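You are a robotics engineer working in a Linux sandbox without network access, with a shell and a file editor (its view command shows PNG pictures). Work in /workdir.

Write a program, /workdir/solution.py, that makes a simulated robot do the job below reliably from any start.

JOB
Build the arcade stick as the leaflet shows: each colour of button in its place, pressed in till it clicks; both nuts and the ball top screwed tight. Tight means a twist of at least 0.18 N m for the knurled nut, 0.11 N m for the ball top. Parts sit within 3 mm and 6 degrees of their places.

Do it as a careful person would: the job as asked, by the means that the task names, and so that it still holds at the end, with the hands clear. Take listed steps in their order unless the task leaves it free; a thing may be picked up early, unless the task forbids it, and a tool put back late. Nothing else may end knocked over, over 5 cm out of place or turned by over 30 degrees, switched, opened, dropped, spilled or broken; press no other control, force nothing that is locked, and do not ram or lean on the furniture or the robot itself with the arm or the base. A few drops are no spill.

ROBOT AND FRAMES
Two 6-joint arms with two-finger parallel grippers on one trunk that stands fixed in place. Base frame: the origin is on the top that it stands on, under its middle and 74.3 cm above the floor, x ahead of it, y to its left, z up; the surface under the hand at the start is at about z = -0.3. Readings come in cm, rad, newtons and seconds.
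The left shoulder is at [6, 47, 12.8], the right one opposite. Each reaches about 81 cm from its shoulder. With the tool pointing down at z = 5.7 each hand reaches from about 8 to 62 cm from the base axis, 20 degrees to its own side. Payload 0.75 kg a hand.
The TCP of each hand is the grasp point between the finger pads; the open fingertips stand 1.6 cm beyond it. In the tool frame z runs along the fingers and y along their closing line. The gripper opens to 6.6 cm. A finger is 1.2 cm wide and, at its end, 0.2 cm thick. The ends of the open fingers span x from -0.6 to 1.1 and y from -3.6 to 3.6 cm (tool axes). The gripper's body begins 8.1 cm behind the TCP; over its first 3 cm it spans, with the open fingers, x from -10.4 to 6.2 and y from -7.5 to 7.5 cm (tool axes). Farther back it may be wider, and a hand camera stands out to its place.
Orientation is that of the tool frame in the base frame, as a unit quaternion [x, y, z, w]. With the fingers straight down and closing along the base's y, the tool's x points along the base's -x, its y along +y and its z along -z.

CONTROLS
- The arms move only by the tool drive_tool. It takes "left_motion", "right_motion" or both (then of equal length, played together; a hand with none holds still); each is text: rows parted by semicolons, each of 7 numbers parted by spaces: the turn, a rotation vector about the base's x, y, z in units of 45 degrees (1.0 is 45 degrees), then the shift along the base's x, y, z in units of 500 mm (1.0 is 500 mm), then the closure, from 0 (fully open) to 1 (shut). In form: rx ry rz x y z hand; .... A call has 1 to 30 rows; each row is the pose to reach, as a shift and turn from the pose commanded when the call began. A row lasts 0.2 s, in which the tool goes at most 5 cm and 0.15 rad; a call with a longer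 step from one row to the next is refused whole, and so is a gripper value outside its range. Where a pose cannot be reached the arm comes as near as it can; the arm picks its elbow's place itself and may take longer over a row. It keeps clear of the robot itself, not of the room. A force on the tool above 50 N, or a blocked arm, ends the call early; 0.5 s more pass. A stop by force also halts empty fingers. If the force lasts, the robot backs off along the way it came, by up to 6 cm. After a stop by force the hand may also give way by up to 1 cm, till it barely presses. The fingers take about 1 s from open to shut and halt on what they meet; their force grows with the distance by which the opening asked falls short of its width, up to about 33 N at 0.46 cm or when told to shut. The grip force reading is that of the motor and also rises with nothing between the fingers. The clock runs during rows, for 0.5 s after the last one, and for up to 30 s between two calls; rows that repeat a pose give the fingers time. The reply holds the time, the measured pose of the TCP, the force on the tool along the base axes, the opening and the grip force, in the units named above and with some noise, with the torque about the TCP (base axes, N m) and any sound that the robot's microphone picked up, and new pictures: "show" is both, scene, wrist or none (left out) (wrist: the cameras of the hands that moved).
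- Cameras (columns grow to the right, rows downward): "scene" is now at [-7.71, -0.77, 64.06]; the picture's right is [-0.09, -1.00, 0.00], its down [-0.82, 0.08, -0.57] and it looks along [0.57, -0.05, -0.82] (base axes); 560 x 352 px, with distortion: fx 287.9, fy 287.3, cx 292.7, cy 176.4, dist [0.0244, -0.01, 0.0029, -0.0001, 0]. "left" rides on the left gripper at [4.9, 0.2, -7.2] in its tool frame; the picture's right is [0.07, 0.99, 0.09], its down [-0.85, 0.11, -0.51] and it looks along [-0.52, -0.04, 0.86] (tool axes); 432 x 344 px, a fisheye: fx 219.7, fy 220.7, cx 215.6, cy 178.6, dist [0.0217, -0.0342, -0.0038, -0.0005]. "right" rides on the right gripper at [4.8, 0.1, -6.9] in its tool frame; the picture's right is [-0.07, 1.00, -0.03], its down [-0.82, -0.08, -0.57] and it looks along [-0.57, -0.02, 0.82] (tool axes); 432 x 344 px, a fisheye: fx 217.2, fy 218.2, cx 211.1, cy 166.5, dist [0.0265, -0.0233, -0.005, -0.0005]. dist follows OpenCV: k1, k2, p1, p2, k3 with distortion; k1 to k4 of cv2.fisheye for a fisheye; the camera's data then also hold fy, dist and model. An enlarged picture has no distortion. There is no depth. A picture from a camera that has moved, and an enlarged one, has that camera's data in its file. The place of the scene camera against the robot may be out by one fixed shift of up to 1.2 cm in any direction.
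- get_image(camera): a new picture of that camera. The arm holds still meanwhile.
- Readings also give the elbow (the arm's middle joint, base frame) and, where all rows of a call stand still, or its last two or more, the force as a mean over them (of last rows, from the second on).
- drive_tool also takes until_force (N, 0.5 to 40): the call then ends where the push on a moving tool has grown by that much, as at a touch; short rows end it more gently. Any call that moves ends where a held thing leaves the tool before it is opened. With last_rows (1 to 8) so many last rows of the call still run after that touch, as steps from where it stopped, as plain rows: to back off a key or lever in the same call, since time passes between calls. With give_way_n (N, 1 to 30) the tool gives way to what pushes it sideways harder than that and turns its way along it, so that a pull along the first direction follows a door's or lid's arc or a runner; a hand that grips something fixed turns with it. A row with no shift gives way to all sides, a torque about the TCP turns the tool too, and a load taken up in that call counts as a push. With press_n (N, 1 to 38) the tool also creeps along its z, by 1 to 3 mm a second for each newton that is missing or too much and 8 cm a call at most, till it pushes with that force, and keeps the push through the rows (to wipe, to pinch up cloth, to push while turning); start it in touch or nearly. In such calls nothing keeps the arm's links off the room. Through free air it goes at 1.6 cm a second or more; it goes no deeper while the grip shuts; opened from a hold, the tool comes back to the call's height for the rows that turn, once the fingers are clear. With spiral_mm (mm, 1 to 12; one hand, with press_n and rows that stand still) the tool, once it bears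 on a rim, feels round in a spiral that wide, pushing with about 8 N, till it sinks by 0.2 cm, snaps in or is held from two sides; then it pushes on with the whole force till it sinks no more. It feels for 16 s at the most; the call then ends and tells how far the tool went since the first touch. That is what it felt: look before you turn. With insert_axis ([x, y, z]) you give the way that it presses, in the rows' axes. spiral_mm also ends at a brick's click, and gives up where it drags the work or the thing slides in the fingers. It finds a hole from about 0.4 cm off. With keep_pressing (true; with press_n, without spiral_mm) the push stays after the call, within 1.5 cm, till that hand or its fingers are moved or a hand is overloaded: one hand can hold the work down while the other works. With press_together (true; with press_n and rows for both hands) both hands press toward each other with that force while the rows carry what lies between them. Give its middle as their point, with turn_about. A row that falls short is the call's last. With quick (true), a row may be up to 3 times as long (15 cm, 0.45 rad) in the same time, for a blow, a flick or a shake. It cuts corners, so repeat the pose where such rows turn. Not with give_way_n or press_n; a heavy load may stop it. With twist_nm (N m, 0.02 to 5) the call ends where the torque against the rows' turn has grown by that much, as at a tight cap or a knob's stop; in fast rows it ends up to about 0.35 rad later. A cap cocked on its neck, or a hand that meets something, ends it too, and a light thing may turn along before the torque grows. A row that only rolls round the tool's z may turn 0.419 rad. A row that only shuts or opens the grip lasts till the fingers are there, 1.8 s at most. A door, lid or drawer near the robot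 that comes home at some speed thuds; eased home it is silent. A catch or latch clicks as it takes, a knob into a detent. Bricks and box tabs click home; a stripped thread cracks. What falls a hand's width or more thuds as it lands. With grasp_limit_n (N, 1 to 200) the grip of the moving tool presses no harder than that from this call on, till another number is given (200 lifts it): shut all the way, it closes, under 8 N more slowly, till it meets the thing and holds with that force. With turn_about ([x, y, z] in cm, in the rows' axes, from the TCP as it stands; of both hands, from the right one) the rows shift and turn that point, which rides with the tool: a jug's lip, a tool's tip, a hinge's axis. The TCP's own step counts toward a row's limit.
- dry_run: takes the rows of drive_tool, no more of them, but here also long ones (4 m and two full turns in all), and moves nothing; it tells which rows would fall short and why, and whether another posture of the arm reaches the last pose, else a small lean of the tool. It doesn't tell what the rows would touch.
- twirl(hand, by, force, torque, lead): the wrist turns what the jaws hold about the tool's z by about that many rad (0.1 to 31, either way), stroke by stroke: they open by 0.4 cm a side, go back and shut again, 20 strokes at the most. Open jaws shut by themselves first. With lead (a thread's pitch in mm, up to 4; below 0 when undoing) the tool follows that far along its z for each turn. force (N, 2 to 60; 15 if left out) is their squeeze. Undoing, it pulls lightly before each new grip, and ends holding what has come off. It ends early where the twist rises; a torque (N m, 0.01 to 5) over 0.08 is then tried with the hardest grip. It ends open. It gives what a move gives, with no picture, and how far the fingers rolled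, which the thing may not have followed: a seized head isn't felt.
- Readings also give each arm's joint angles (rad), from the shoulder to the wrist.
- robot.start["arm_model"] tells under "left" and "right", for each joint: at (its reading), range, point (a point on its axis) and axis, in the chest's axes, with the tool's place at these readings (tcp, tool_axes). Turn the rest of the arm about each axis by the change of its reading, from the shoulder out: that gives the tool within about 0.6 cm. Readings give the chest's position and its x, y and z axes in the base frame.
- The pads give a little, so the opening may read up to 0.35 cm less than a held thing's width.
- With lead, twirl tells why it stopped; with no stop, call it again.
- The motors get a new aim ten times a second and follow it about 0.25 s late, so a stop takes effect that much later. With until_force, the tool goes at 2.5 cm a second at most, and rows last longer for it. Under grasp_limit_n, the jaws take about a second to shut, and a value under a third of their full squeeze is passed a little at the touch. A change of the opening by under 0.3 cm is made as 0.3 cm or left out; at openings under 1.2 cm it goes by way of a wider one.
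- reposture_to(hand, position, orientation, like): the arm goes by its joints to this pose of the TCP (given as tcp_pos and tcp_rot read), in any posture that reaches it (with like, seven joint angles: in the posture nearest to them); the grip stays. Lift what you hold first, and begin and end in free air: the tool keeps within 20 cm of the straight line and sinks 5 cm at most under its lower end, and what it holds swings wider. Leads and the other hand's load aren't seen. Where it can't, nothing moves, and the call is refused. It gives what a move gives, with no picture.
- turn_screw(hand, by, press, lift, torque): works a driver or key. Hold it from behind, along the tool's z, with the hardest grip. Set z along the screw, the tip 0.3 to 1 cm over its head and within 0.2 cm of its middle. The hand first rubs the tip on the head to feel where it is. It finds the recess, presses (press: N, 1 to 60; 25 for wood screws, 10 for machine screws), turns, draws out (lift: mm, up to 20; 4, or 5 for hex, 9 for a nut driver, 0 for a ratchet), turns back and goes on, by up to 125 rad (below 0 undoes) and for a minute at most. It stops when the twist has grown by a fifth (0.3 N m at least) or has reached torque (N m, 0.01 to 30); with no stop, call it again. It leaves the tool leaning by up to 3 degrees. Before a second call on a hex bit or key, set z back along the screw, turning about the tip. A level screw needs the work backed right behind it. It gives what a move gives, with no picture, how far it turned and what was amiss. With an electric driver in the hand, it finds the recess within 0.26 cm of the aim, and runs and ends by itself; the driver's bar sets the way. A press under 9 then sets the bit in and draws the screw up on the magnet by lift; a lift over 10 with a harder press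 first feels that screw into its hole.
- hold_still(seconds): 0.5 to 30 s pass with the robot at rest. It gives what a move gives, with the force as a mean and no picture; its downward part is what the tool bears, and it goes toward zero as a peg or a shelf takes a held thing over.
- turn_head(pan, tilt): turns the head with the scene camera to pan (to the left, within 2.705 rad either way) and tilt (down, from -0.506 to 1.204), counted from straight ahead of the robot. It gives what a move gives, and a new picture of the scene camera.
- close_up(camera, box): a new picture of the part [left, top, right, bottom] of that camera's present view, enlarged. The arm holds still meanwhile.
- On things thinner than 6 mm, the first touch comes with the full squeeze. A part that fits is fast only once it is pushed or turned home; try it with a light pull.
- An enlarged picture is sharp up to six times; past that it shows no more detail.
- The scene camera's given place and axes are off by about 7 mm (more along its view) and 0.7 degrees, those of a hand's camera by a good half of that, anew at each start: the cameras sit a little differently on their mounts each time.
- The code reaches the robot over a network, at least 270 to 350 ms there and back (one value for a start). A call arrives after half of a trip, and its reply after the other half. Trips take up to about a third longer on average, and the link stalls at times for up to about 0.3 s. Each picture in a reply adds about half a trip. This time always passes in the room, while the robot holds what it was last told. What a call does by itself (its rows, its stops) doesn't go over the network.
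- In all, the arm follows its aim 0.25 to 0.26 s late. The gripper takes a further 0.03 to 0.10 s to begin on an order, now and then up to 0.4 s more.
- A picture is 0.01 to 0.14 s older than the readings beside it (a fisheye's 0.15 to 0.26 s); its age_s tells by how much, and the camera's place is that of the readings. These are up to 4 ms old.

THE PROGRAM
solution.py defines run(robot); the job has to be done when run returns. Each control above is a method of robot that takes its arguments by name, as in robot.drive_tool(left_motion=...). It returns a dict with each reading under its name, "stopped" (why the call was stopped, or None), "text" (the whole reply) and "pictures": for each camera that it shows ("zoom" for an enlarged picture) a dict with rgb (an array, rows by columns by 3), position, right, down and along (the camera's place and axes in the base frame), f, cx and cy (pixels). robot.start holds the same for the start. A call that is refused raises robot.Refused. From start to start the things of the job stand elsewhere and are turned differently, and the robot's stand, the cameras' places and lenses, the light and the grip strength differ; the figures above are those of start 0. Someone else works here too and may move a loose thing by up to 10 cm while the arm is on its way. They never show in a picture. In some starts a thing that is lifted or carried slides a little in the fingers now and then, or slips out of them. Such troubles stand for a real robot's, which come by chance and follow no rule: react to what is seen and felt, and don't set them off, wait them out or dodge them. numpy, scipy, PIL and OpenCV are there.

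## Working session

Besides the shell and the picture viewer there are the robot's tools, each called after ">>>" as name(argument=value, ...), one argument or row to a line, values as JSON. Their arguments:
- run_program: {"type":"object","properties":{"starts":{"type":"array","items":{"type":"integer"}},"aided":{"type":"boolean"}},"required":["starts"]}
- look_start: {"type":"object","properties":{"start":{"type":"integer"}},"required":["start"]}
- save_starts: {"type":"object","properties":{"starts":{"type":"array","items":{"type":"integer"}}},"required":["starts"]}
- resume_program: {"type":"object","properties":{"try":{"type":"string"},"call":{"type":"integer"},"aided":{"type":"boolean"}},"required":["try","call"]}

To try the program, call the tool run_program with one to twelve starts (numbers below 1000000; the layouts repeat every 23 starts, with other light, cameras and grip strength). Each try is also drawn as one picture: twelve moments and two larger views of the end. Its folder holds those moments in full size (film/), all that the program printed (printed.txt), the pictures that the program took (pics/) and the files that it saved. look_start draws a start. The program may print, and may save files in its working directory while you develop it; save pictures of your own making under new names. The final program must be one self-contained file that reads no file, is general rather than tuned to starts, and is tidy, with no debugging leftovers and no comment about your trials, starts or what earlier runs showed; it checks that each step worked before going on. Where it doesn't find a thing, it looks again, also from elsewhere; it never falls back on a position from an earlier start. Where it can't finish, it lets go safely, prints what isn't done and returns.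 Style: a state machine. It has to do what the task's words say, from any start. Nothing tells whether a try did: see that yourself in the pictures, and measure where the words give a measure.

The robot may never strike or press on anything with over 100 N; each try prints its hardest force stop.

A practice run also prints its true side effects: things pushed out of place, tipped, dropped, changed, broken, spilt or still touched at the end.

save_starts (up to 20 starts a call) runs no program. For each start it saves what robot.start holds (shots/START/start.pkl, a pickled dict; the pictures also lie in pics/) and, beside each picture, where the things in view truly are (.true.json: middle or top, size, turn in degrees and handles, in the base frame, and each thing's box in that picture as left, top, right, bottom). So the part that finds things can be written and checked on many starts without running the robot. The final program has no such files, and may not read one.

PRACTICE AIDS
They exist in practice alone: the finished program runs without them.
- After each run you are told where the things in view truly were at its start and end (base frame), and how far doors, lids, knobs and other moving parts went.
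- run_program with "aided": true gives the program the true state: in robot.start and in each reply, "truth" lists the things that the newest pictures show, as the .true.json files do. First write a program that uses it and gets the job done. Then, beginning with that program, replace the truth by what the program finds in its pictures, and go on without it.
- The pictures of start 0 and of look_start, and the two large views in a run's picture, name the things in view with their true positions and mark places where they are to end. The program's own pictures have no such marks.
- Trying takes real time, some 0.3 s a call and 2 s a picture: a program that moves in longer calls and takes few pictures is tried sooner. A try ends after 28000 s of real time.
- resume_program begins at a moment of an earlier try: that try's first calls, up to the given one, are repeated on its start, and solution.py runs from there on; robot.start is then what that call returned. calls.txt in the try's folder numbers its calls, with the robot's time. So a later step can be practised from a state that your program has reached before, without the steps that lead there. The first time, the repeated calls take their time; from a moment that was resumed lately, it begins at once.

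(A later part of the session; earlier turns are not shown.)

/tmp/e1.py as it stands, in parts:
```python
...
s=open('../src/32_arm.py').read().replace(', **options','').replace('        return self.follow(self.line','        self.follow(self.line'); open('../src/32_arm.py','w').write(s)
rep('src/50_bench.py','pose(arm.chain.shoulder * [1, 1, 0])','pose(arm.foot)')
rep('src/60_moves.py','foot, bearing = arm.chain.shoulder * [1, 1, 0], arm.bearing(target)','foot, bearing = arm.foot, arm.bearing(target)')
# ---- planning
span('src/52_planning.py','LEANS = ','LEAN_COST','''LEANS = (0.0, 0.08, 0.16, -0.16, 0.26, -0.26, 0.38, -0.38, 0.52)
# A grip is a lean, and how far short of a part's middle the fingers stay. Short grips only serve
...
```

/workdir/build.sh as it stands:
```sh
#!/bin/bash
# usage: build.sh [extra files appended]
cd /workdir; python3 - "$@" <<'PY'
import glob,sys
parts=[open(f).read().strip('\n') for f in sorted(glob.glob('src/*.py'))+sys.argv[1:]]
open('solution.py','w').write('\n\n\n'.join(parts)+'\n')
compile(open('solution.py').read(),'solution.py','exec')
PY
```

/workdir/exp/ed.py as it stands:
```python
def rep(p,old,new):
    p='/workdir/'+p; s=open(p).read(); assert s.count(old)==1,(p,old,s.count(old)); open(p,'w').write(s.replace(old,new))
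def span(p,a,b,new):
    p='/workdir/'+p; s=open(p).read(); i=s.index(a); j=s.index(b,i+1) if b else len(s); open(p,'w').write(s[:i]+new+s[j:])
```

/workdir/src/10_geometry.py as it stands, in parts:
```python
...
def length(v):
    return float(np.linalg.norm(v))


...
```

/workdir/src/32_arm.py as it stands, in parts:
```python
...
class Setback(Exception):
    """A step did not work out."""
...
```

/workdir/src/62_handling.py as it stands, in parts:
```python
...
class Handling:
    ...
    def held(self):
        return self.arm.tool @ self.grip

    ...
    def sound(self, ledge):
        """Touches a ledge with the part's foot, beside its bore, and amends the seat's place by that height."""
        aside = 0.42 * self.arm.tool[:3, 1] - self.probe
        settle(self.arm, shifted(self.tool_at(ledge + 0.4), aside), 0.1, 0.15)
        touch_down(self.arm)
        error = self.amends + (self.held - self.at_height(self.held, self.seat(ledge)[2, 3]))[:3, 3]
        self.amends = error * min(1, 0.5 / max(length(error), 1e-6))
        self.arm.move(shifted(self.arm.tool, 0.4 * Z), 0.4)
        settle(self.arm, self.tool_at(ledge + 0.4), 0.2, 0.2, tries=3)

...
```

```bash
cd /workdir; sed -n 1,45p src/64_screwing.py | tail -n 42 | head -40; ./build.sh exp/dev.py exp/trace.py; (timeout 560 python3 exp/mock.py 12 > /tmp/m12.txt 2>&1 &) ; timeout 560 python3 exp/mock.py 19 > /tmp/m19.txt 2>&1; sleep 10; tail -n 8 /tmp/m12.txt /tmp/m19.txt
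```

```text
TWIST_MARGIN = 0.11  # the wrist's friction and noise show in the reading
SEAT_STIFFNESS = 0.8  # N m for each radian that a part is turned on after it has met its seat
LEAST_TURN, MOST_TURN = 22.0, 70.0  # it takes a turn between these to run a part down its thread
# A longer turn under load, or fingers that close by more than this, mean that the pads slip.
MOST_STRAIN, MOST_CLOSING = 0.5, 0.2


class Screwing:
    """Turns a part that stands on its thread down and tight."""

    def __init__(self, bench, arm, step):
        self.bench, self.arm, self.step = bench, arm, step
        self.width = step.kind.width * bench.scale
        self.stroke, self.start, self.lift = plan_turning(bench, arm, step)
        self.wanted = TWISTS[step.kind] + TWIST_MARGIN
        self.hardest = 0.0

    def run(self):
        """Makes strokes till the part resists, and at once resists a new grip too. Returns the hardest twist."""
        arm = self.arm
        arm.open_to(self.width + 1.6)
        travel(arm, shifted(self.start, Z * self.lift), self.bench.obstacles())
        self.take_aim()
        resists = self.step.turned > LEAST_TURN
        while self.step.turned < MOST_TURN:
            self.take_hold()
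            before, testing = self.step.turned, resists
            resists = self.make_stroke(testing)
            arm.grip(self.width + 1.6)
            if resists:
                rise(arm, self.start[2, 3] + self.lift)
                if testing and self.step.turned - before < 2.5 * MOST_STRAIN:
                    break
            arm.roll(-arm.rolled - self.stroke / 2, 0.4)
            if resists:
                self.take_aim()
        if not LEAST_TURN < self.step.turned < MOST_TURN:
            raise Setback(f"the {self.step} does not come down on its seat")
        return self.hardest
==> /tmp/m12.txt <==
Traceback (most recent call last):
  File "/workdir/exp/mock.py", line 126, in <module>
    _wp=withstands_pull
        ^^^^^^^^^^^^^^^
NameError: name 'withstands_pull' is not defined

==> /tmp/m19.txt <==
Traceback (most recent call last):
  File "/workdir/exp/mock.py", line 126, in <module>
    _wp=withstands_pull
        ^^^^^^^^^^^^^^^
NameError: name 'withstands_pull' is not defined
```

```bash
cd /workdir; sed -n 118,140p exp/mock.py
```

```text
    def close_up(s,camera,box):
        L=s.lens[camera]; L.pose=s.eye if camera=='scene' else s.tool(camera)@s.mount[camera]; l,t,r,b=box; s.t+=.6
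        a,e1,e2=L.rays(np.array([[(l+r)/2,(t+b)/2],[l,(t+b)/2],[r,(t+b)/2]])); W,H=(560,350) if camera=='scene' else (432,432)
        P=pose(L.eye,turn_between(L.pose[:3,2],a)@L.pose[:3,:3])
        return s.reply(pics={'zoom':s.picture(P,dict(rgb=np.zeros((H,W,3)),f=W/2/math.tan(math.acos(e1@e2)/2),cx=W/2,cy=H/2))})
_sf=Calibration.sight_fingers
def _nofingers(self,arm):
    self.finger_merits[arm]=-1; _sf(self,arm); m,_,w=self.finger_sightings[arm]; self.finger_sightings[arm]=(m,m,w); self.finger_merits[arm]=1; self._solve()
_wp=withstands_pull
def withstands_pull(arm):
    t=arm.tool; _wp(arm); arm.move(t); return True
Calibration.sight_fingers=_nofingers
m=Mock(); run(m)
print('MOCK',N,'calls',m.n,'time %.0f'%m.t,'seated',sum(bool(t.step and t.step.paint==t.paint) for t in m.things),'clicked',sum(t.clicked for t in m.things))
```

```bash
cd /workdir; sed -i '126,128d' exp/mock.py; tail -n 6 exp/mock.py | cut -c1-100; (timeout 560 python3 exp/mock.py 12 > /tmp/m12.txt 2>&1 &) ; timeout 560 python3 exp/mock.py 19 > /tmp/m19.txt 2>&1; sleep 10; tail -n 8 /tmp/m12.txt /tmp/m19.txt
```

```text
_sf=Calibration.sight_fingers
def _nofingers(self,arm):
    self.finger_merits[arm]=-1; _sf(self,arm); m,_,w=self.finger_sightings[arm]; self.finger_sightin
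Calibration.sight_fingers=_nofingers
m=Mock(); run(m)
print('MOCK',N,'calls',m.n,'time %.0f'%m.t,'seated',sum(bool(t.step and t.step.paint==t.paint) for t
==> /tmp/m12.txt <==
INSERT: the knurled nut catches on its way in
INSERT: the knurled nut catches on its way in
INSERT: the knurled nut catches on its way in
INSERT: the knurled nut catches on its way in
The arcade stick is built.
MOCK 12 calls 945 time 2073 seated 18 clicked 10

==> /tmp/m19.txt <==
INSERT: the knurled nut catches on its way in
INSERT: the knurled nut catches on its way in
INSERT: the knurled nut catches on its way in
INSERT: the knurled nut catches on its way in
INSERT: the knurled nut catches on its way in
INSERT: the knurled nut catches on its way in
The arcade stick is built.
MOCK 19 calls 1108 time 2492 seated 18 clicked 10
```

```bash
cd /workdir; grep -n -m1 -A42 "STEP knurled nut" /tmp/mock/12/log.txt | sed -E 's/^[0-9]+[-:] *([0-9]+) +[0-9.]+ +/\1 /' | cut -c1-100 | grep -v "held\|case"; grep -n "ledge\|floor" exp/mock.py | cut -c1-260
```

```text
413 STEP knurled nut left cost 2.7 lean -0.00  r 30 41
415 hover 0.65 [-0.0 -0.7 0.8 -0.0 -0.0 -2.0]
416 settle 1 [0.2 -0.6 0.2]
417 settle 1 [-0.0 0.6 -0.1]
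422 sight miss [0.1 -0.2 0.0] z 3.14 
423 settle 1 [-0.1 0.2 -0.2]
424 sight miss [0.1 -0.1 0.0] z 2.18 
425 settle 1 [0.3 0.6 -0.2]
426 sink 8 miss [-2.7 -4.1 0.0] z 1.79 F 0
427 sink 8 miss [-2.3 -4.4 0.0] z 1.45 F 0
428 sink 8 miss [-1.9 -4.7 0.0] z 1.12 F 0
429 sink 8 miss [-1.9 -4.8 0.0] z 0.78 F 0
430 sink 8 miss [-1.8 -5.0 0.0] z 0.43 F 0
431 sink 8 miss [-1.6 -5.0 0.0] z 0.09 F 0
432 sink 8 miss [-1.3 -5.3 0.0] z -0.28 F 0
434 settle 1 [-0.3 -0.2 -0.4]
434 amends [2.0 -1.5 -4.3]
435 trim 5 miss [0.4 -0.0 0.0] z 1.96 F 0
436 trim 2 miss [0.1 -0.2 0.0] z 1.87 F 0
437 sink 6 miss [-0.0 -0.1 0.0] z 1.60 F 0
438 sink 6 miss [-0.1 -0.0 0.0] z 1.58 F 0
439 sink 8 miss [-0.1 -0.0 0.0] z 1.58 F 0
440 sink 10 sway 1.0 miss [-0.1 -0.0 0.0] z 1.58 F 0
441 sink 11 sway 1.5 miss [-0.1 -0.0 0.0] z 1.58 F 0
442 sink 12 sway 2.0 miss [-0.1 -0.0 0.0] z 1.58 F 0
443 sink 12 sway 2.0 miss [-0.1 -0.0 0.0] z 1.58 F 0
443 SETBACK insert the knurled nut catches on its way in
446 sight miss [0.4 0.2 0.0] z 3.12 
447 settle 1 [-0.1 -0.4 -0.1]
448 sight miss [0.1 0.4 0.0] z 2.19 
449 settle 1 [0.7 0.3 -0.1]
450 sink 8 miss [-3.1 -3.8 0.0] z 1.86 F 0
451 sink 8 miss [-2.6 -4.2 0.0] z 1.47 F 0
452 sink 8 miss [-2.3 -4.5 0.0] z 1.13 F 0
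87:        def prism(pc,F,col,floor=-99):
90:            if pc.top<floor-1: return
91:            if pc.solid: fill(carry(F,np.vstack([pc.ring(min(max(pc.bottom,floor),pc.top)),pc.ring(pc.top)])),col*.55)
```

```bash
cd /workdir/exp; cat > _e.py <<'EOF'
from ed import *
rep('src/62_handling.py','''        self.amends = error * min(1, 0.5 / max(length(error), 1e-6))
''','''        if abs(error[2]) > 0.55:
            raise Setback(f"the {self.kind.name} does not meet its thread")
        self.amends = error
''')
EOF
python3 _e.py; grep -n "BALL" mock.py | cut -c1-330; grep -n "def sound" -A14 ../src/62_handling.py
```

```text
182:    def sound(self, ledge):
183-        """Touches a ledge with the part's foot, beside its bore, and amends the seat's place by that height."""
184-        aside = 0.42 * self.arm.tool[:3, 1] - self.probe
185-        settle(self.arm, shifted(self.tool_at(ledge + 0.4), aside), 0.1, 0.15)
186-        touch_down(self.arm)
187-        error = self.amends + (self.held - self.at_height(self.held, self.seat(ledge)[2, 3]))[:3, 3]
188-        if abs(error[2]) > 0.55:
189-            raise Setback(f"the {self.kind.name} does not meet its thread")
190-        self.amends = error
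191-        self.arm.move(shifted(self.arm.tool, 0.4 * Z), 0.4)
192-        settle(self.arm, self.tool_at(ledge + 0.4), 0.2, 0.2, tries=3)
193-
194-    def feel_past(self, ledge):
195-        """Lets the part sink past a ledge, and sways it while it rests there. Tells whether it got past."""
196-        stalls = 0
```

```bash
cd /workdir/exp; grep -n "def drive_tool" -A36 mock.py | cut -c1-240
```

```text
42:    def drive_tool(s,left_motion=None,right_motion=None,**o):
43-        h='left' if left_motion else 'right'; rows=np.array([r.split() for r in (left_motion or right_motion).split(';')],float); c0=s.cmd[h]; K=s.K[h]; text=''; s.t+=1.1+.2*len(rows)
44-        for r in rows:
45-            c=pose(c0[:3,3]+50*r[3:6],turn(r[:3]*math.pi/4)@c0[:3,:3]); e=step_between(s.cmd[h],c)
46-            if length(e[:3])>5 or length(e[3:])>(.419 if length(e[3:5])<.002 else .15) or len(rows)>30: raise s.Refused('step')
47-            s.cmd[h]=c; a=K.solve(c,s.aim[h])
48-            if a is None: text+='\nunreachable aim'; continue
49-            s.aim[h]=a; out=length((s.tool(h)[:3,3]-K.shoulder)[:2]); b=np.array([2.2,6.5+.265*out,8,2.2,3,2])*1e-3; P=K.chain(a)[1]; a=a+np.array([0,.56*length((P[4]-P[1])[:2])-2.4,.19*length((P[4]-P[2])[:2]),0,0,0])*1e-3+s.rng.normal(0
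50-            q=np.clip(s.q[h],a-b,a+b); T=K.forward(q); deep=0
51-            for t in s.things:
52-                tip=carry(inverse(t.frame),carry(s.tool(h),Z*1.6))
53-                if t.step and t.kind in BUTTONS and s.w[h]<.3 and length(tip[:2])<1.4:
54-                    deep=t.frame[2,3]+t.shape.height-lowest_tip(T)
55-                    if deep>1.2 and not t.clicked: t.clicked=True; text+='\nheard: snap'
56-            if s.held[h] and s.held[h][0].kind in TWISTS:
57-                p=carry(inverse(s.case),(T@s.held[h][1])[:3,3])/s.scale
58-                deep=max([k.entry-.7-p[2] for k in s.steps if k.kind is s.held[h][0].kind and length(p[:2]-k.place)<.5 and not s.held[h][0].step]+[0])
59-            if deep>0 and T[2,3]<s.tool(h)[2,3]: q=s.q[h]+(q-s.q[h])*max(0,1-deep/(s.tool(h)[2,3]-T[2,3]))
60-            dq=s.q[h][5]-q[5]; s.q[h]=q; T=s.tool(h); w=6.6*(1-r[6]); s.M=0
61-            if s.held[h] and s.held[h][0].kind in TWISTS and s.held[h][0].step:
62-                t=s.held[h][0]; t.turned=getattr(t,'turned',0)+dq; s.M=max(0,t.turned-23)*.8
63-                if s.M>o.get('twist_nm',9): s.cmd[h]=T; return s.reply('torque grew',stopped='torque')
64-            if s.held[h]:
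65-                t,g=s.held[h]; t.frame=T@g
66-                if w>s.w[h]: s.drop(h)
67-                elif 'slip%d'%s.grips in EV and length(e[:3])>2.5:
68-                    s.held[h]=None; t.frame=s.free(t.frame[:2,3],9); s.w[h]=0; s.cmd[h]=T; return s.reply('the held thing left',stopped='the held thing left the tool')
69-                else: continue
70-            for t in s.things:
71-                m=carry(inverse(T),carry(t.frame,Z*(t.kind.tips*s.scale+.8))); tw=t.kind.width*s.scale-.2
72-                if w<tw<s.w[h] and abs(m[0])<1 and abs(m[1])<.8 and abs(m[2]-.8)<.6:
73-                    g=inverse(T)@t.frame; g[1,3]=0; s.held[h]=(t,g); w=tw; s.grips+=1
74-            s.w[h]=w
75-        for t in s.things:
76-            if 'move%d'%s.grips in EV and not s.held[h] and not t.step and length((t.frame-s.tool(h))[:2,3])<1.5 and s.tool(h)[2,3]<13: EV.remove('move%d'%s.grips); t.frame=s.free(t.frame[:2,3],8)
77-        return s.reply(text)
78-    def dry_run(s,**k):
```

```bash
cd /workdir/exp; python3 - <<'EOF'
from ed import *
rep('exp/mock.py',"k.entry-.7-p[2] for k in s.steps if k.kind is s.held[h][0].kind and length(p[:2]-k.place)<.5","k.entry-.7*(length(p[:2]-k.place)<.2)-p[2] for k in s.steps if k.kind is s.held[h][0].kind and length(p[:2]-k.place)<.9")
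EOF
cd ..; ./build.sh exp/dev.py exp/trace.py; (timeout 560 python3 exp/mock.py 12 > /tmp/m12.txt 2>&1 &) ; timeout 560 python3 exp/mock.py 19 > /tmp/m19.txt 2>&1; sleep 10; tail -n 8 /tmp/m12.txt /tmp/m19.txt; cat exp/pick.py
```

```text
==> /tmp/m12.txt <==
The arcade stick is built.
MOCK 12 calls 838 time 1794 seated 18 clicked 10

==> /tmp/m19.txt <==
The arcade stick is built.
MOCK 19 calls 867 time 1879 seated 18 clicked 10
PICK=[10,12,13,14,15,16,17]
```

>>> run_program(
  starts=[72,80,87,93,97,98,99,102,104,106,107,111],
  aided=true,
)

```text
start 72: the program ran to its end; ended at 2422 s after 1197 calls; force stops 0; side effects: none; picture: runs/033_start72/film.png
truly, at the start (base frame, cm): arcade stick case middle [40.0, 5.9, 3.2], turned -83.0 degrees; joystick unit middle [25.3, 5.3, 3.8], turned -1.0 degrees; square gate middle [16.8, 1.1, 0.0], turned -145.0 degrees; mounting plate middle [37.2, 41.9, 1.5], turned -73.0 degrees; dust washer middle [33.4, 32.8, 1.2], turned 111.0 degrees; shaft sleeve middle [24.6, 31.7, 1.2], turned 56.0 degrees; knurled nut middle [34.4, 53.4, 0.3], turned -112.0 degrees; knurled nut middle [53.0, 41.8, 0.3], turned 101.0 degrees; ball top middle [52.9, -19.3, 1.3], turned 149.0 degrees; large arcade button middle [24.5, -23.2, 1.1], turned 161.0 degrees; large arcade button middle [24.1, 24.0, 1.1], turned 177.0 degrees; large arcade button middle [37.9, -26.1, 1.1], turned 128.0 degrees; large arcade button middle [36.2, -17.8, 1.1], turned 55.0 degrees; large arcade button middle [28.2, -13.2, 1.1], turned -116.0 degrees; large arcade button middle [59.1, -19.3, 1.1], turned 161.0 degrees; large arcade button middle [9.1, -18.2, 1.1], turned 118.0 degrees
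truly, at the end (base frame, cm): arcade stick case middle [39.6, 6.1, 3.2], turned -84.0 degrees; joystick unit middle [37.7, 16.1, 5.7], turned -85.0 degrees; square gate middle [37.7, 16.1, 4.4], turned -85.0 degrees; mounting plate middle [37.6, 16.1, 5.2], turned -84.0 degrees; dust washer middle [37.8, 16.1, 5.6], turned 120.0 degrees; shaft sleeve middle [37.8, 16.1, 7.2], turned 51.0 degrees; knurled nut middle [32.5, 15.5, 6.1], turned -164.0 degrees; knurled nut middle [43.0, 16.7, 6.1], turned 75.0 degrees; ball top middle [37.7, 16.1, 10.5], turned -118.0 degrees; large arcade button middle [40.2, 8.0, 4.4], turned 167.0 degrees; large arcade button middle [41.9, 3.5, 4.4], turned 177.0 degrees; large arcade button middle [42.5, -1.1, 4.4], turned 148.0 degrees; large arcade button middle [42.2, -5.8, 4.4], turned 58.0 degrees; large arcade button middle [35.5, 7.5, 4.4], turned -134.0 degrees; large arcade button middle [37.2, 3.0, 4.4], turned -168.0 degrees; large arcade button middle [37.7, -1.6, 4.4], turned 88.0 degrees
GRASP: the green large button is not where it was
GRASP: the fingers did not close on the square gate
INSERT: the shaft sleeve catches on its way in
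INSERT: the ball top catches on its way in
The arcade stick is built.

start 80: the program ran to its end; ended at 3238 s after 1464 calls; force stops 0; side effects: none; picture: runs/033_start80/film.png
truly, at the start (base frame, cm): arcade stick case middle [33.8, -7.4, 2.7], turned -91.0 degrees; joystick unit middle [23.2, 18.5, 3.4], turned -25.0 degrees; square gate middle [38.7, 46.0, -0.3], turned 84.0 degrees; mounting plate middle [38.7, 24.8, 1.1], turned -88.0 degrees; dust washer middle [35.1, 16.6, 0.9], turned -88.0 degrees; shaft sleeve middle [47.2, 9.2, 0.8], turned 16.0 degrees; knurled nut middle [13.1, 33.9, 0.0], turned -124.0 degrees; knurled nut middle [10.4, 28.4, 0.0], turned 100.0 degrees; ball top middle [11.2, 21.6, 0.9], turned 44.0 degrees; large arcade button middle [20.4, -25.4, 0.8], turned -70.0 degrees; large arcade button middle [39.2, -40.5, 0.8], turned -26.0 degrees; large arcade button middle [45.9, -36.9, 0.8], turned -41.0 degrees; large arcade button middle [35.4, -50.1, 0.8], turned -122.0 degrees; large arcade button middle [29.8, -42.0, 0.8], turned 76.0 degrees; large arcade button middle [20.6, -42.0, 0.8], turned -153.0 degrees; large arcade button middle [13.8, 3.0, 0.8], turned -175.0 degrees
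truly, at the end (base frame, cm): arcade stick case middle [33.7, -7.5, 2.7], turned -92.0 degrees; joystick unit middle [33.2, 2.2, 5.1], turned -93.0 degrees; square gate middle [33.3, 2.2, 4.0], turned -2.0 degrees; mounting plate middle [33.3, 2.1, 4.6], turned -92.0 degrees; dust washer middle [33.2, 2.2, 5.0], turned -75.0 degrees; shaft sleeve middle [33.2, 2.2, 6.6], turned 4.0 degrees; knurled nut middle [28.2, 2.3, 5.5], turned 85.0 degrees; knurled nut middle [38.2, 2.1, 5.5], turned -88.0 degrees; ball top middle [32.1, -3.1, 5.9], turned 1.0 degrees; large arcade button middle [30.0, -19.0, 3.9], turned -78.0 degrees; large arcade button middle [35.6, -10.3, 3.9], turned 36.0 degrees; large arcade button middle [35.5, -14.7, 3.9], turned -5.0 degrees; large arcade button middle [34.6, -19.1, 3.9], turned -74.0 degrees; large arcade button middle [30.0, -5.6, 3.9], turned 96.0 degrees; large arcade button middle [31.0, -10.1, 3.9], turned -26.0 degrees; large arcade button middle [30.9, -14.6, 3.9], turned 155.0 degrees
GRASP: the red large button is not where it was
INSERT: the ball top catches on its way in
INSERT: the ball top catches on its way in
INSERT: the ball top catches on its way in
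INSERT: the ball top catches on its way in
INSERT: the ball top catches on its way in
INSERT: the ball top catches on its way in
INSERT: the ball top catches on its way in
INSERT: the ball top catches on its way in
SCREW: the fingers get no hold on the ball top
CHECK: the ball top is not in its seat
SCREW: the fingers get no hold on the ball top
CHECK: the ball top is not in its seat
The ball top is not to be found.
Not done: ball top

start 87: the program ran to its end; ended at 2534 s after 1047 calls; force stops 0; side effects: none; picture: runs/033_start87/film.png
truly, at the start (base frame, cm): arcade stick case middle [37.0, 3.7, 3.2], turned -77.0 degrees; joystick unit middle [18.3, 4.5, 3.8], turned -5.0 degrees; square gate middle [14.6, 30.0, 0.3], turned -177.0 degrees; mounting plate middle [35.2, 36.7, 1.7], turned -95.0 degrees; dust washer middle [30.8, 29.3, 1.4], turned -95.0 degrees; shaft sleeve middle [50.0, 46.8, 1.3], turned 40.0 degrees; knurled nut middle [19.4, 17.1, 0.6], turned -121.0 degrees; knurled nut middle [31.4, 46.3, 0.6], turned 137.0 degrees; ball top middle [49.2, 28.6, 1.5], turned 84.0 degrees; large arcade button middle [59.7, -27.5, 1.3], turned 81.0 degrees; large arcade button middle [65.8, -22.1, 1.3], turned -20.0 degrees; large arcade button middle [61.7, -14.9, 1.3], turned 118.0 degrees; large arcade button middle [32.9, -39.5, 1.3], turned 79.0 degrees; large arcade button middle [9.7, -32.2, 1.3], turned -157.0 degrees; large arcade button middle [8.2, -9.4, 1.3], turned -71.0 degrees; large arcade button middle [53.8, -14.3, 1.3], turned 90.0 degrees
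truly, at the end (base frame, cm): arcade stick case middle [37.0, 3.7, 3.2], turned -77.0 degrees; joystick unit middle [34.1, 12.6, 5.5], turned 13.0 degrees; square gate middle [34.1, 12.6, 4.4], turned -168.0 degrees; mounting plate middle [37.7, 22.5, 0.2], turned -83.0 degrees; dust washer middle [30.8, 29.3, 1.4], turned -95.0 degrees; shaft sleeve middle [50.0, 46.8, 1.3], turned 40.0 degrees; knurled nut middle [19.4, 17.1, 0.6], turned -121.0 degrees; knurled nut middle [31.4, 46.3, 0.6], turned 137.0 degrees; ball top middle [49.2, 28.6, 1.5], turned 84.0 degrees; large arcade button middle [37.3, 5.5, 4.3], turned 121.0 degrees; large arcade button middle [36.0, -3.7, 4.3], turned 11.0 degrees; large arcade button middle [33.0, 4.5, 4.3], turned 127.0 degrees; large arcade button middle [40.5, -7.1, 4.3], turned 136.0 degrees; large arcade button middle [40.3, -2.7, 4.3], turned -142.0 degrees; large arcade button middle [35.1, 0.5, 4.3], turned -42.0 degrees; large arcade button middle [39.4, 1.5, 4.3], turned 134.0 degrees
GRASP: the red large button is not where it was
INSERT: a move was stopped: stopped in row 13 (left hand): the held thing left the tool; the commanded pose is now the measured one
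CHOOSE: no hand can bring the mounting plate to its place
CHOOSE: no hand can bring the mounting plate to its place
CHOOSE: no hand can bring the mounting plate to its place
CHOOSE: no hand can bring the mounting plate to its place
CHOOSE: no hand can bring the mounting plate to its place
CHOOSE: no hand can bring the mounting plate to its place
CHOOSE: no hand can bring the mounting plate to its place
CHOOSE: no hand can bring the mounting plate to its place
GRASP: the mounting plate is not where it was
GRASP: the mounting plate is not where it was
GRASP: the mounting plate is not where it was
The mounting plate is not to be found.
Not done: mounting plate, knurled nut, knurled nut, dust washer, shaft sleeve, ball top

start 93: the program ran to its end; ended at 2466 s after 1223 calls; force stops 0; side effects: none; picture: runs/033_start93/film.png
truly, at the start (base frame, cm): arcade stick case middle [31.3, -13.5, 3.0], turned -98.0 degrees; joystick unit middle [13.2, 3.6, 3.7], turned -176.0 degrees; square gate middle [22.9, 10.3, -0.3], turned 6.0 degrees; mounting plate middle [36.3, 18.1, 1.3], turned -85.0 degrees; dust washer middle [31.0, 9.6, 0.9], turned -98.0 degrees; shaft sleeve middle [13.5, 9.2, 0.9], turned 171.0 degrees; knurled nut middle [19.5, 31.9, 0.0], turned -145.0 degrees; knurled nut middle [29.7, 27.2, 0.0], turned 168.0 degrees; ball top middle [25.3, -54.4, 1.0], turned 137.0 degrees; large arcade button middle [14.0, -23.3, 0.9], turned -19.0 degrees; large arcade button middle [24.6, -36.4, 0.9], turned -28.0 degrees; large arcade button middle [45.2, -43.0, 0.9], turned -130.0 degrees; large arcade button middle [13.3, -36.6, 0.9], turned 176.0 degrees; large arcade button middle [43.5, -29.2, 0.9], turned 13.0 degrees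; large arcade button middle [21.0, -46.6, 0.9], turned 137.0 degrees; large arcade button middle [34.9, -49.5, 0.9], turned -76.0 degrees
truly, at the end (base frame, cm): arcade stick case middle [31.2, -14.2, 3.0], turned -99.0 degrees; joystick unit middle [32.0, -3.5, 5.6], turned 170.0 degrees; square gate middle [31.9, -3.5, 4.4], turned -9.0 degrees; mounting plate middle [31.9, -3.5, 5.1], turned -99.0 degrees; dust washer middle [32.0, -3.5, 5.5], turned -76.0 degrees; shaft sleeve middle [32.0, -3.5, 7.3], turned 146.0 degrees; knurled nut middle [26.5, -2.6, 6.1], turned -121.0 degrees; knurled nut middle [37.5, -4.3, 6.1], turned -153.0 degrees; ball top middle [32.0, -3.5, 10.8], turned -89.0 degrees; large arcade button middle [25.5, -26.3, 4.3], turned -21.0 degrees; large arcade button middle [32.8, -17.4, 4.3], turned 20.0 degrees; large arcade button middle [32.1, -22.3, 4.3], turned -139.0 degrees; large arcade button middle [27.9, -16.7, 4.3], turned -90.0 degrees; large arcade button middle [27.4, -11.6, 4.3], turned 65.0 degrees; large arcade button middle [30.5, -27.0, 4.3], turned 175.0 degrees; large arcade button middle [27.1, -21.5, 4.3], turned -20.0 degrees
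GRASP: the orange small button is not where it was
GRASP: the yellow large button is not where it was
GRASP: the yellow large button is not where it was
GRASP: the red large button is not where it was
GRASP: the red large button is not where it was
GRASP: the white large button is not where it was
The arcade stick is built.

start 97: the program ran to its end; ended at 2545 s after 1227 calls; force stops 0; side effects: none; picture: runs/033_start97/film.png
truly, at the start (base frame, cm): arcade stick case middle [35.7, -10.7, 3.0], turned -84.0 degrees; joystick unit middle [19.1, -10.8, 3.7], turned -17.0 degrees; square gate middle [21.1, 13.1, 0.0], turned 145.0 degrees; mounting plate middle [40.5, 22.8, 1.4], turned -81.0 degrees; dust washer middle [37.9, 14.2, 1.1], turned -81.0 degrees; shaft sleeve middle [47.0, 9.3, 1.1], turned 176.0 degrees; knurled nut middle [26.8, 25.4, 0.3], turned 109.0 degrees; knurled nut middle [29.5, 20.0, 0.3], turned -17.0 degrees; ball top middle [12.6, 10.8, 1.2], turned 36.0 degrees; large arcade button middle [29.9, -33.9, 1.1], turned 9.0 degrees; large arcade button middle [46.5, -46.7, 1.1], turned -155.0 degrees; large arcade button middle [49.0, -34.2, 1.1], turned 47.0 degrees; large arcade button middle [57.1, -47.6, 1.1], turned 60.0 degrees; large arcade button middle [50.0, -17.2, 1.1], turned 83.0 degrees; large arcade button middle [49.1, -1.0, 1.1], turned -172.0 degrees; large arcade button middle [22.5, -42.6, 1.1], turned 68.0 degrees
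truly, at the end (base frame, cm): arcade stick case middle [35.3, -10.9, 3.0], turned -83.0 degrees; joystick unit middle [33.3, -1.4, 5.4], turned 6.0 degrees; square gate middle [33.4, -1.3, 4.3], turned 96.0 degrees; mounting plate middle [33.3, -1.5, 4.9], turned -83.0 degrees; dust washer middle [33.3, -1.4, 5.3], turned -118.0 degrees; shaft sleeve middle [33.3, -1.4, 6.9], turned 158.0 degrees; knurled nut middle [28.3, -2.0, 5.9], turned 119.0 degrees; knurled nut middle [38.4, -0.7, 5.9], turned 8.0 degrees; ball top middle [33.3, -1.4, 10.1], turned 97.0 degrees; large arcade button middle [35.9, -9.1, 4.2], turned 32.0 degrees; large arcade button middle [37.6, -13.4, 4.2], turned -85.0 degrees; large arcade button middle [38.2, -17.9, 4.2], turned 95.0 degrees; large arcade button middle [38.0, -22.4, 4.2], turned 137.0 degrees; large arcade button middle [31.3, -9.7, 4.2], turned 105.0 degrees; large arcade button middle [33.1, -14.0, 4.2], turned -54.0 degrees; large arcade button middle [33.6, -18.4, 4.2], turned 75.0 degrees
The arcade stick is built.

start 98: the program ran to its end; ended at 2361 s after 1158 calls; force stops 0; side effects: none; picture: runs/033_start98/film.png
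truly, at the start (base frame, cm): arcade stick case middle [30.5, -1.2, 2.9], turned -85.0 degrees; joystick unit middle [7.8, 29.6, 3.5], turned 154.0 degrees; square gate middle [18.1, 25.7, -0.2], turned 9.0 degrees; mounting plate middle [34.7, 28.8, 1.3], turned -103.0 degrees; dust washer middle [30.9, 20.9, 1.0], turned 110.0 degrees; shaft sleeve middle [11.2, 15.5, 0.9], turned -84.0 degrees; knurled nut middle [15.9, 37.9, 0.1], turned -149.0 degrees; knurled nut middle [5.1, 16.0, 0.1], turned 65.0 degrees; ball top middle [19.5, -33.7, 1.0], turned -126.0 degrees; large arcade button middle [45.2, -25.2, 0.9], turned -119.0 degrees; large arcade button middle [12.1, -15.5, 0.9], turned -65.0 degrees; large arcade button middle [30.4, -37.9, 0.9], turned -75.0 degrees; large arcade button middle [32.1, -25.7, 0.9], turned -58.0 degrees; large arcade button middle [16.2, -24.4, 0.9], turned 26.0 degrees; large arcade button middle [46.7, -14.6, 0.9], turned 133.0 degrees; large arcade button middle [39.6, -45.2, 0.9], turned 164.0 degrees
truly, at the end (base frame, cm): arcade stick case middle [30.4, -1.1, 2.9], turned -86.0 degrees; square gate middle [28.8, 8.8, 4.1], turned 3.0 degrees; mounting plate middle [28.8, 8.8, 4.8], turned -86.0 degrees; dust washer middle [28.8, 8.8, 5.2], turned 112.0 degrees; shaft sleeve middle [28.8, 8.8, 6.9], turned -66.0 degrees; knurled nut middle [23.6, 8.4, 5.8], turned 14.0 degrees; knurled nut middle [34.0, 9.2, 5.8], turned -66.0 degrees; ball top middle [28.8, 8.8, 10.1], turned -172.0 degrees; large arcade button middle [31.0, 0.8, 4.1], turned -87.0 degrees; large arcade button middle [28.3, -8.7, 4.1], turned -64.0 degrees; large arcade button middle [32.9, -8.3, 4.1], turned -43.0 degrees; large arcade button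 middle [27.9, -4.1, 4.1], turned 55.0 degrees; large arcade button middle [26.4, 0.4, 4.1], turned 4.0 degrees; large arcade button middle [32.5, -12.9, 4.1], turned 148.0 degrees; large arcade button middle [32.6, -3.7, 4.1], turned -118.0 degrees; large arcade button middle [27.8, -13.3, 4.1], turned 72.0 degrees
GRASP: the yellow large button is not where it was
The arcade stick is built.

start 99: the program ran to its end; ended at 2709 s after 1345 calls; force stops 0; side effects: none; picture: runs/033_start99/film.png
truly, at the start (base frame, cm): arcade stick case middle [33.0, -10.7, 3.3], turned -100.0 degrees; joystick unit middle [18.3, 21.7, 4.0], turned -156.0 degrees; square gate middle [44.1, 38.1, -0.1], turned 36.0 degrees; mounting plate middle [43.5, 23.0, 1.5], turned 67.0 degrees; dust washer middle [35.7, 16.4, 1.2], turned 52.0 degrees; shaft sleeve middle [27.4, 17.1, 1.1], turned -87.0 degrees; knurled nut middle [16.7, 0.8, 0.3], turned 5.0 degrees; knurled nut middle [7.7, 34.7, 0.3], turned 143.0 degrees; ball top middle [48.7, -5.1, 1.3], turned -49.0 degrees; large arcade button middle [16.0, -56.6, 1.1], turned -171.0 degrees; large arcade button middle [20.0, -35.6, 1.1], turned -14.0 degrees; large arcade button middle [28.6, -46.2, 1.1], turned 56.0 degrees; large arcade button middle [13.7, -28.5, 1.1], turned -86.0 degrees; large arcade button middle [37.5, -46.9, 1.1], turned -84.0 degrees; large arcade button middle [11.8, -8.9, 1.1], turned 60.0 degrees; large arcade button middle [8.9, 7.6, 1.1], turned 82.0 degrees
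truly, at the end (base frame, cm): arcade stick case middle [32.3, -11.1, 3.3], turned -101.0 degrees; joystick unit middle [33.5, -0.4, 5.9], turned 168.0 degrees; square gate middle [33.4, -0.4, 4.6], turned -11.0 degrees; mounting plate middle [33.4, -0.4, 5.4], turned 80.0 degrees; dust washer middle [33.5, -0.4, 5.8], turned 61.0 degrees; shaft sleeve middle [33.5, -0.4, 7.6], turned -94.0 degrees; knurled nut middle [39.0, -1.4, 6.4], turned 25.0 degrees; knurled nut middle [28.0, 0.6, 6.4], turned -68.0 degrees; ball top middle [33.5, -0.4, 11.1], turned 132.0 degrees; large arcade button middle [26.3, -23.1, 4.6], turned -100.0 degrees; large arcade button middle [33.9, -14.5, 4.6], turned -5.0 degrees; large arcade button middle [28.6, -8.5, 4.6], turned 114.0 degrees; large arcade button middle [31.3, -24.0, 4.6], turned -113.0 degrees; large arcade button middle [33.0, -19.3, 4.6], turned -61.0 degrees; large arcade button middle [28.9, -13.5, 4.6], turned 121.0 degrees; large arcade button middle [28.0, -18.4, 4.6], turned 45.0 degrees
GRASP: the green large button is not where it was
GRASP: the red large button is not where it was
GRASP: the red large button is not where it was
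The arcade stick is built.

start 102: the program ran to its end; ended at 2456 s after 1245 calls; force stops 0; side effects: none; picture: runs/033_start102/film.png
truly, at the start (base frame, cm): arcade stick case middle [40.0, -9.1, 3.4], turned -85.0 degrees; joystick unit middle [19.1, -2.3, 4.1], turned -85.0 degrees; square gate middle [8.8, 28.7, 0.1], turned -97.0 degrees; mounting plate middle [44.1, 24.5, 1.6], turned -85.0 degrees; dust washer middle [40.0, 15.2, 1.3], turned -87.0 degrees; shaft sleeve middle [24.1, -0.5, 1.2], turned 77.0 degrees; knurled nut middle [30.9, 23.2, 0.4], turned 44.0 degrees; knurled nut middle [42.2, 33.4, 0.4], turned 25.0 degrees; ball top middle [37.6, -35.3, 1.4], turned -35.0 degrees; large arcade button middle [10.4, -24.8, 1.2], turned -127.0 degrees; large arcade button middle [47.8, 33.5, 1.2], turned 96.0 degrees; large arcade button middle [33.4, -48.8, 1.2], turned -93.0 degrees; large arcade button middle [44.3, -32.2, 1.2], turned 142.0 degrees; large arcade button middle [22.3, -17.2, 1.2], turned 113.0 degrees; large arcade button middle [26.3, -55.4, 1.2], turned -92.0 degrees; large arcade button middle [17.9, -26.3, 1.2], turned -64.0 degrees
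truly, at the end (base frame, cm): arcade stick case middle [39.3, -8.9, 3.4], turned -82.0 degrees; mounting plate middle [36.8, 1.6, 5.5], turned -82.0 degrees; dust washer middle [36.9, 1.6, 5.9], turned -74.0 degrees; shaft sleeve middle [36.9, 1.6, 7.7], turned 48.0 degrees; knurled nut middle [31.4, 0.9, 6.5], turned 81.0 degrees; knurled nut middle [42.5, 2.4, 6.5], turned 54.0 degrees; ball top middle [36.9, 1.7, 11.2], turned 69.0 degrees; large arcade button middle [39.9, -6.9, 4.7], turned -175.0 degrees; large arcade button middle [37.5, -17.2, 4.7], turned 17.0 degrees; large arcade button middle [42.5, -16.5, 4.7], turned -24.0 degrees; large arcade button middle [36.8, -12.3, 4.7], turned 80.0 degrees; large arcade button middle [34.8, -7.6, 4.7], turned 108.0 degrees; large arcade button middle [42.3, -21.6, 4.7], turned -8.0 degrees; large arcade button middle [41.8, -11.6, 4.7], turned -52.0 degrees; large arcade button middle [37.3, -22.3, 4.7], turned 14.0 degrees; small arcade button middle [47.8, -15.8, 4.7], turned -31.0 degrees
GRASP: the green large button is not where it was
SCREW: a move was stopped: stopped in row 4 (left hand): the held thing left the tool; the commanded pose is now the measured one
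INSERT: the knurled nut catches on its way in
INSERT: the knurled nut catches on its way in
INSERT: the knurled nut catches on its way in
The arcade stick is built.

start 104: the program ran to its end; ended at 2152 s after 1153 calls; force stops 0; side effects: none; picture: runs/033_start104/film.png
truly, at the start (base frame, cm): arcade stick case middle [34.3, 8.6, 3.2], turned -77.0 degrees; joystick unit middle [7.0, 20.1, 3.8], turned -104.0 degrees; square gate middle [48.7, 25.1, 0.2], turned -168.0 degrees; mounting plate middle [33.2, 38.4, 1.6], turned -82.0 degrees; dust washer middle [30.5, 30.0, 1.3], turned -82.0 degrees; shaft sleeve middle [58.0, 34.8, 1.2], turned -105.0 degrees; knurled nut middle [36.5, 48.0, 0.5], turned -38.0 degrees; knurled nut middle [16.9, 31.8, 0.5], turned -170.0 degrees; ball top middle [31.1, 54.5, 1.4], turned -33.0 degrees; large arcade button middle [55.1, -14.8, 1.2], turned -17.0 degrees; large arcade button middle [31.1, -28.1, 1.2], turned -129.0 degrees; large arcade button middle [46.4, -27.9, 1.2], turned -83.0 degrees; large arcade button middle [28.6, -14.8, 1.2], turned 77.0 degrees; large arcade button middle [51.3, -5.5, 1.2], turned 16.0 degrees; large arcade button middle [22.0, -33.6, 1.2], turned -161.0 degrees; large arcade button middle [48.5, -18.1, 1.2], turned 68.0 degrees
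truly, at the end (base frame, cm): arcade stick case middle [34.0, 8.8, 3.2], turned -76.0 degrees; joystick unit middle [31.1, 18.0, 5.5], turned -77.0 degrees; square gate middle [31.0, 18.0, 4.4], turned 104.0 degrees; mounting plate middle [31.1, 18.0, 5.0], turned -76.0 degrees; dust washer middle [31.1, 18.0, 5.4], turned -73.0 degrees; shaft sleeve middle [31.1, 18.0, 7.0], turned -160.0 degrees; knurled nut middle [35.9, 19.1, 5.9], turned -38.0 degrees; knurled nut middle [26.2, 16.8, 5.9], turned -161.0 degrees; ball top middle [31.1, 18.0, 10.1], turned -40.0 degrees; large arcade button middle [33.5, -3.2, 4.3], turned 11.0 degrees; large arcade button middle [33.2, 1.3, 4.3], turned -107.0 degrees; large arcade button middle [37.6, 2.3, 4.3], turned -51.0 degrees; large arcade button middle [32.2, 5.6, 4.3], turned 89.0 degrees; large arcade button middle [30.0, 9.6, 4.3], turned -2.0 degrees; large arcade button middle [37.9, -2.2, 4.3], turned -147.0 degrees; large arcade button middle [36.5, 6.6, 4.3], turned 117.0 degrees
INSERT: the ball top catches on its way in
The arcade stick is built.

start 106: the program ran to its end; ended at 2101 s after 1108 calls; force stops 0; side effects: none; picture: runs/033_start106/film.png
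truly, at the start (base frame, cm): arcade stick case middle [33.3, -2.9, 3.1], turned -91.0 degrees; joystick unit middle [18.0, 20.8, 3.7], turned -133.0 degrees; square gate middle [21.5, 41.5, 0.1], turned -77.0 degrees; mounting plate middle [37.4, 27.6, 1.5], turned -90.0 degrees; dust washer middle [33.6, 19.5, 1.2], turned -90.0 degrees; shaft sleeve middle [47.9, 7.1, 1.2], turned -169.0 degrees; knurled nut middle [50.4, 32.4, 0.4], turned 85.0 degrees; knurled nut middle [32.7, 46.0, 0.4], turned -87.0 degrees; ball top middle [9.7, 29.0, 1.3], turned 39.0 degrees; large arcade button middle [18.2, -3.2, 1.2], turned 157.0 degrees; large arcade button middle [32.7, -31.6, 1.2], turned -97.0 degrees; large arcade button middle [42.6, -50.0, 1.2], turned 15.0 degrees; large arcade button middle [43.3, -32.1, 1.2], turned 150.0 degrees; large arcade button middle [15.3, 11.8, 1.2], turned 67.0 degrees; large arcade button middle [9.4, -25.0, 1.2], turned 54.0 degrees; large arcade button middle [12.0, -17.2, 1.2], turned -86.0 degrees
truly, at the end (base frame, cm): arcade stick case middle [32.6, -3.0, 3.1], turned -97.0 degrees; joystick unit middle [33.0, 6.8, 5.5], turned 172.0 degrees; square gate middle [33.0, 6.8, 4.3], turned 172.0 degrees; mounting plate middle [32.9, 6.8, 5.0], turned -97.0 degrees; dust washer middle [33.0, 6.8, 5.4], turned -82.0 degrees; shaft sleeve middle [33.0, 6.8, 7.0], turned 152.0 degrees; knurled nut middle [28.0, 7.4, 5.9], turned 2.0 degrees; knurled nut middle [38.0, 6.2, 5.9], turned -178.0 degrees; ball top middle [33.0, 6.8, 10.1], turned 32.0 degrees; large arcade button middle [33.6, -1.3, 4.3], turned 135.0 degrees; large arcade button middle [34.2, -5.9, 4.3], turned -55.0 degrees; large arcade button middle [33.6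, -10.3, 4.3], turned 66.0 degrees; large arcade button middle [32.3, -14.7, 4.3], turned 173.0 degrees; large arcade button middle [29.0, -0.8, 4.3], turned 94.0 degrees; large arcade button middle [29.7, -5.3, 4.3], turned 116.0 degrees; large arcade button middle [29.1, -9.8, 4.3], turned -113.0 degrees
INSERT: the ball top catches on its way in
INSERT: the ball top catches on its way in
INSERT: the ball top catches on its way in
INSERT: the ball top catches on its way in
The arcade stick is built.

start 107: the program ran to its end; ended at 2273 s after 1172 calls; force stops 0; side effects: none; picture: runs/033_start107/film.png
truly, at the start (base frame, cm): arcade stick case middle [32.8, -12.1, 3.4], turned -88.0 degrees; joystick unit middle [26.8, 39.2, 4.0], turned 109.0 degrees; square gate middle [8.2, 11.6, 0.2], turned -177.0 degrees; mounting plate middle [29.5, 22.8, 1.7], turned -91.0 degrees; dust washer middle [25.3, 14.6, 1.4], turned -91.0 degrees; shaft sleeve middle [44.4, 17.9, 1.3], turned -86.0 degrees; knurled nut middle [13.4, 31.9, 0.5], turned -5.0 degrees; knurled nut middle [44.5, 13.0, 0.5], turned 101.0 degrees; ball top middle [45.8, 37.3, 1.5], turned 139.0 degrees; large arcade button middle [8.6, -10.3, 1.3], turned 56.0 degrees; large arcade button middle [24.5, -51.2, 1.3], turned -122.0 degrees; large arcade button middle [42.3, -41.2, 1.3], turned 48.0 degrees; large arcade button middle [26.0, -42.5, 1.3], turned 154.0 degrees; large arcade button middle [17.5, -33.2, 1.3], turned -112.0 degrees; large arcade button middle [12.2, -17.9, 1.3], turned -70.0 degrees; large arcade button middle [32.9, -38.8, 1.3], turned -30.0 degrees
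truly, at the end (base frame, cm): arcade stick case middle [32.6, -12.0, 3.4], turned -88.0 degrees; joystick unit middle [31.4, -2.0, 5.8], turned 1.0 degrees; square gate middle [31.5, -2.0, 4.6], turned -179.0 degrees; mounting plate middle [31.3, -2.1, 5.3], turned -88.0 degrees; dust washer middle [31.4, -2.0, 5.7], turned -77.0 degrees; shaft sleeve middle [31.4, -2.0, 7.4], turned -114.0 degrees; knurled nut middle [26.2, -2.2, 6.3], turned 73.0 degrees; knurled nut middle [36.6, -1.8, 6.3], turned -121.0 degrees; ball top middle [31.4, -2.0, 10.6], turned -157.0 degrees; large arcade button middle [29.4, -24.1, 4.6], turned 16.0 degrees; large arcade button middle [30.1, -19.5, 4.6], turned -66.0 degrees; large arcade button middle [34.8, -19.3, 4.6], turned 112.0 degrees; large arcade button middle [34.1, -24.0, 4.6], turned 177.0 degrees; large arcade button middle [28.6, -10.3, 4.6], turned -110.0 degrees; large arcade button middle [29.9, -14.9, 4.6], turned -98.0 degrees; large arcade button middle [34.6, -14.7, 4.6], turned 24.0 degrees
GRASP: the red large button is not where it was
The arcade stick is built.

start 111: the program ran to its end; ended at 2162 s after 1133 calls; force stops 0; side effects: none; picture: runs/033_start111/film.png
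truly, at the start (base frame, cm): arcade stick case middle [41.9, 14.0, 2.8], turned -92.0 degrees; joystick unit middle [22.8, 54.6, 3.4], turned -176.0 degrees; square gate middle [20.0, 31.9, -0.2], turned -176.0 degrees; mounting plate middle [45.7, 46.3, 1.2], turned 76.0 degrees; dust washer middle [42.5, 38.1, 0.9], turned 84.0 degrees; shaft sleeve middle [28.4, 39.8, 0.9], turned 118.0 degrees; knurled nut middle [20.3, 46.9, 0.1], turned 73.0 degrees; knurled nut middle [40.8, 59.3, 0.1], turned -18.0 degrees; ball top middle [40.3, -10.0, 1.0], turned -38.0 degrees; large arcade button middle [22.7, -7.3, 0.9], turned 70.0 degrees; large arcade button middle [26.5, 12.6, 0.9], turned 37.0 degrees; large arcade button middle [13.2, -10.0, 0.9], turned -48.0 degrees; large arcade button middle [41.8, -20.4, 0.9], turned 40.0 degrees; large arcade button middle [23.4, -24.6, 0.9], turned 10.0 degrees; large arcade button middle [57.8, -22.3, 0.9], turned 129.0 degrees; large arcade button middle [2.1, -16.2, 0.9], turned -35.0 degrees
truly, at the end (base frame, cm): arcade stick case middle [42.0, 14.0, 2.8], turned -93.0 degrees; joystick unit middle [41.7, 23.7, 5.2], turned 176.0 degrees; square gate middle [41.8, 23.7, 4.0], turned -93.0 degrees; mounting plate middle [41.7, 23.7, 4.7], turned 87.0 degrees; dust washer middle [41.7, 23.7, 5.1], turned 65.0 degrees; shaft sleeve middle [41.7, 23.7, 6.7], turned 61.0 degrees; knurled nut middle [36.7, 24.0, 5.6], turned -105.0 degrees; knurled nut middle [46.7, 23.5, 5.6], turned 155.0 degrees; ball top middle [41.7, 23.7, 9.8], turned -157.0 degrees; large arcade button middle [38.1, 2.6, 4.0], turned 177.0 degrees; large arcade button middle [43.8, 11.2, 4.0], turned 30.0 degrees; large arcade button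 middle [43.6, 6.8, 4.0], turned -36.0 degrees; large arcade button middle [39.3, 11.5, 4.0], turned 87.0 degrees; large arcade button middle [38.4, 16.0, 4.0], turned 66.0 degrees; large arcade button middle [42.6, 2.4, 4.0], turned 155.0 degrees; large arcade button middle [39.1, 7.0, 4.0], turned -77.0 degrees
The arcade stick is built.
```

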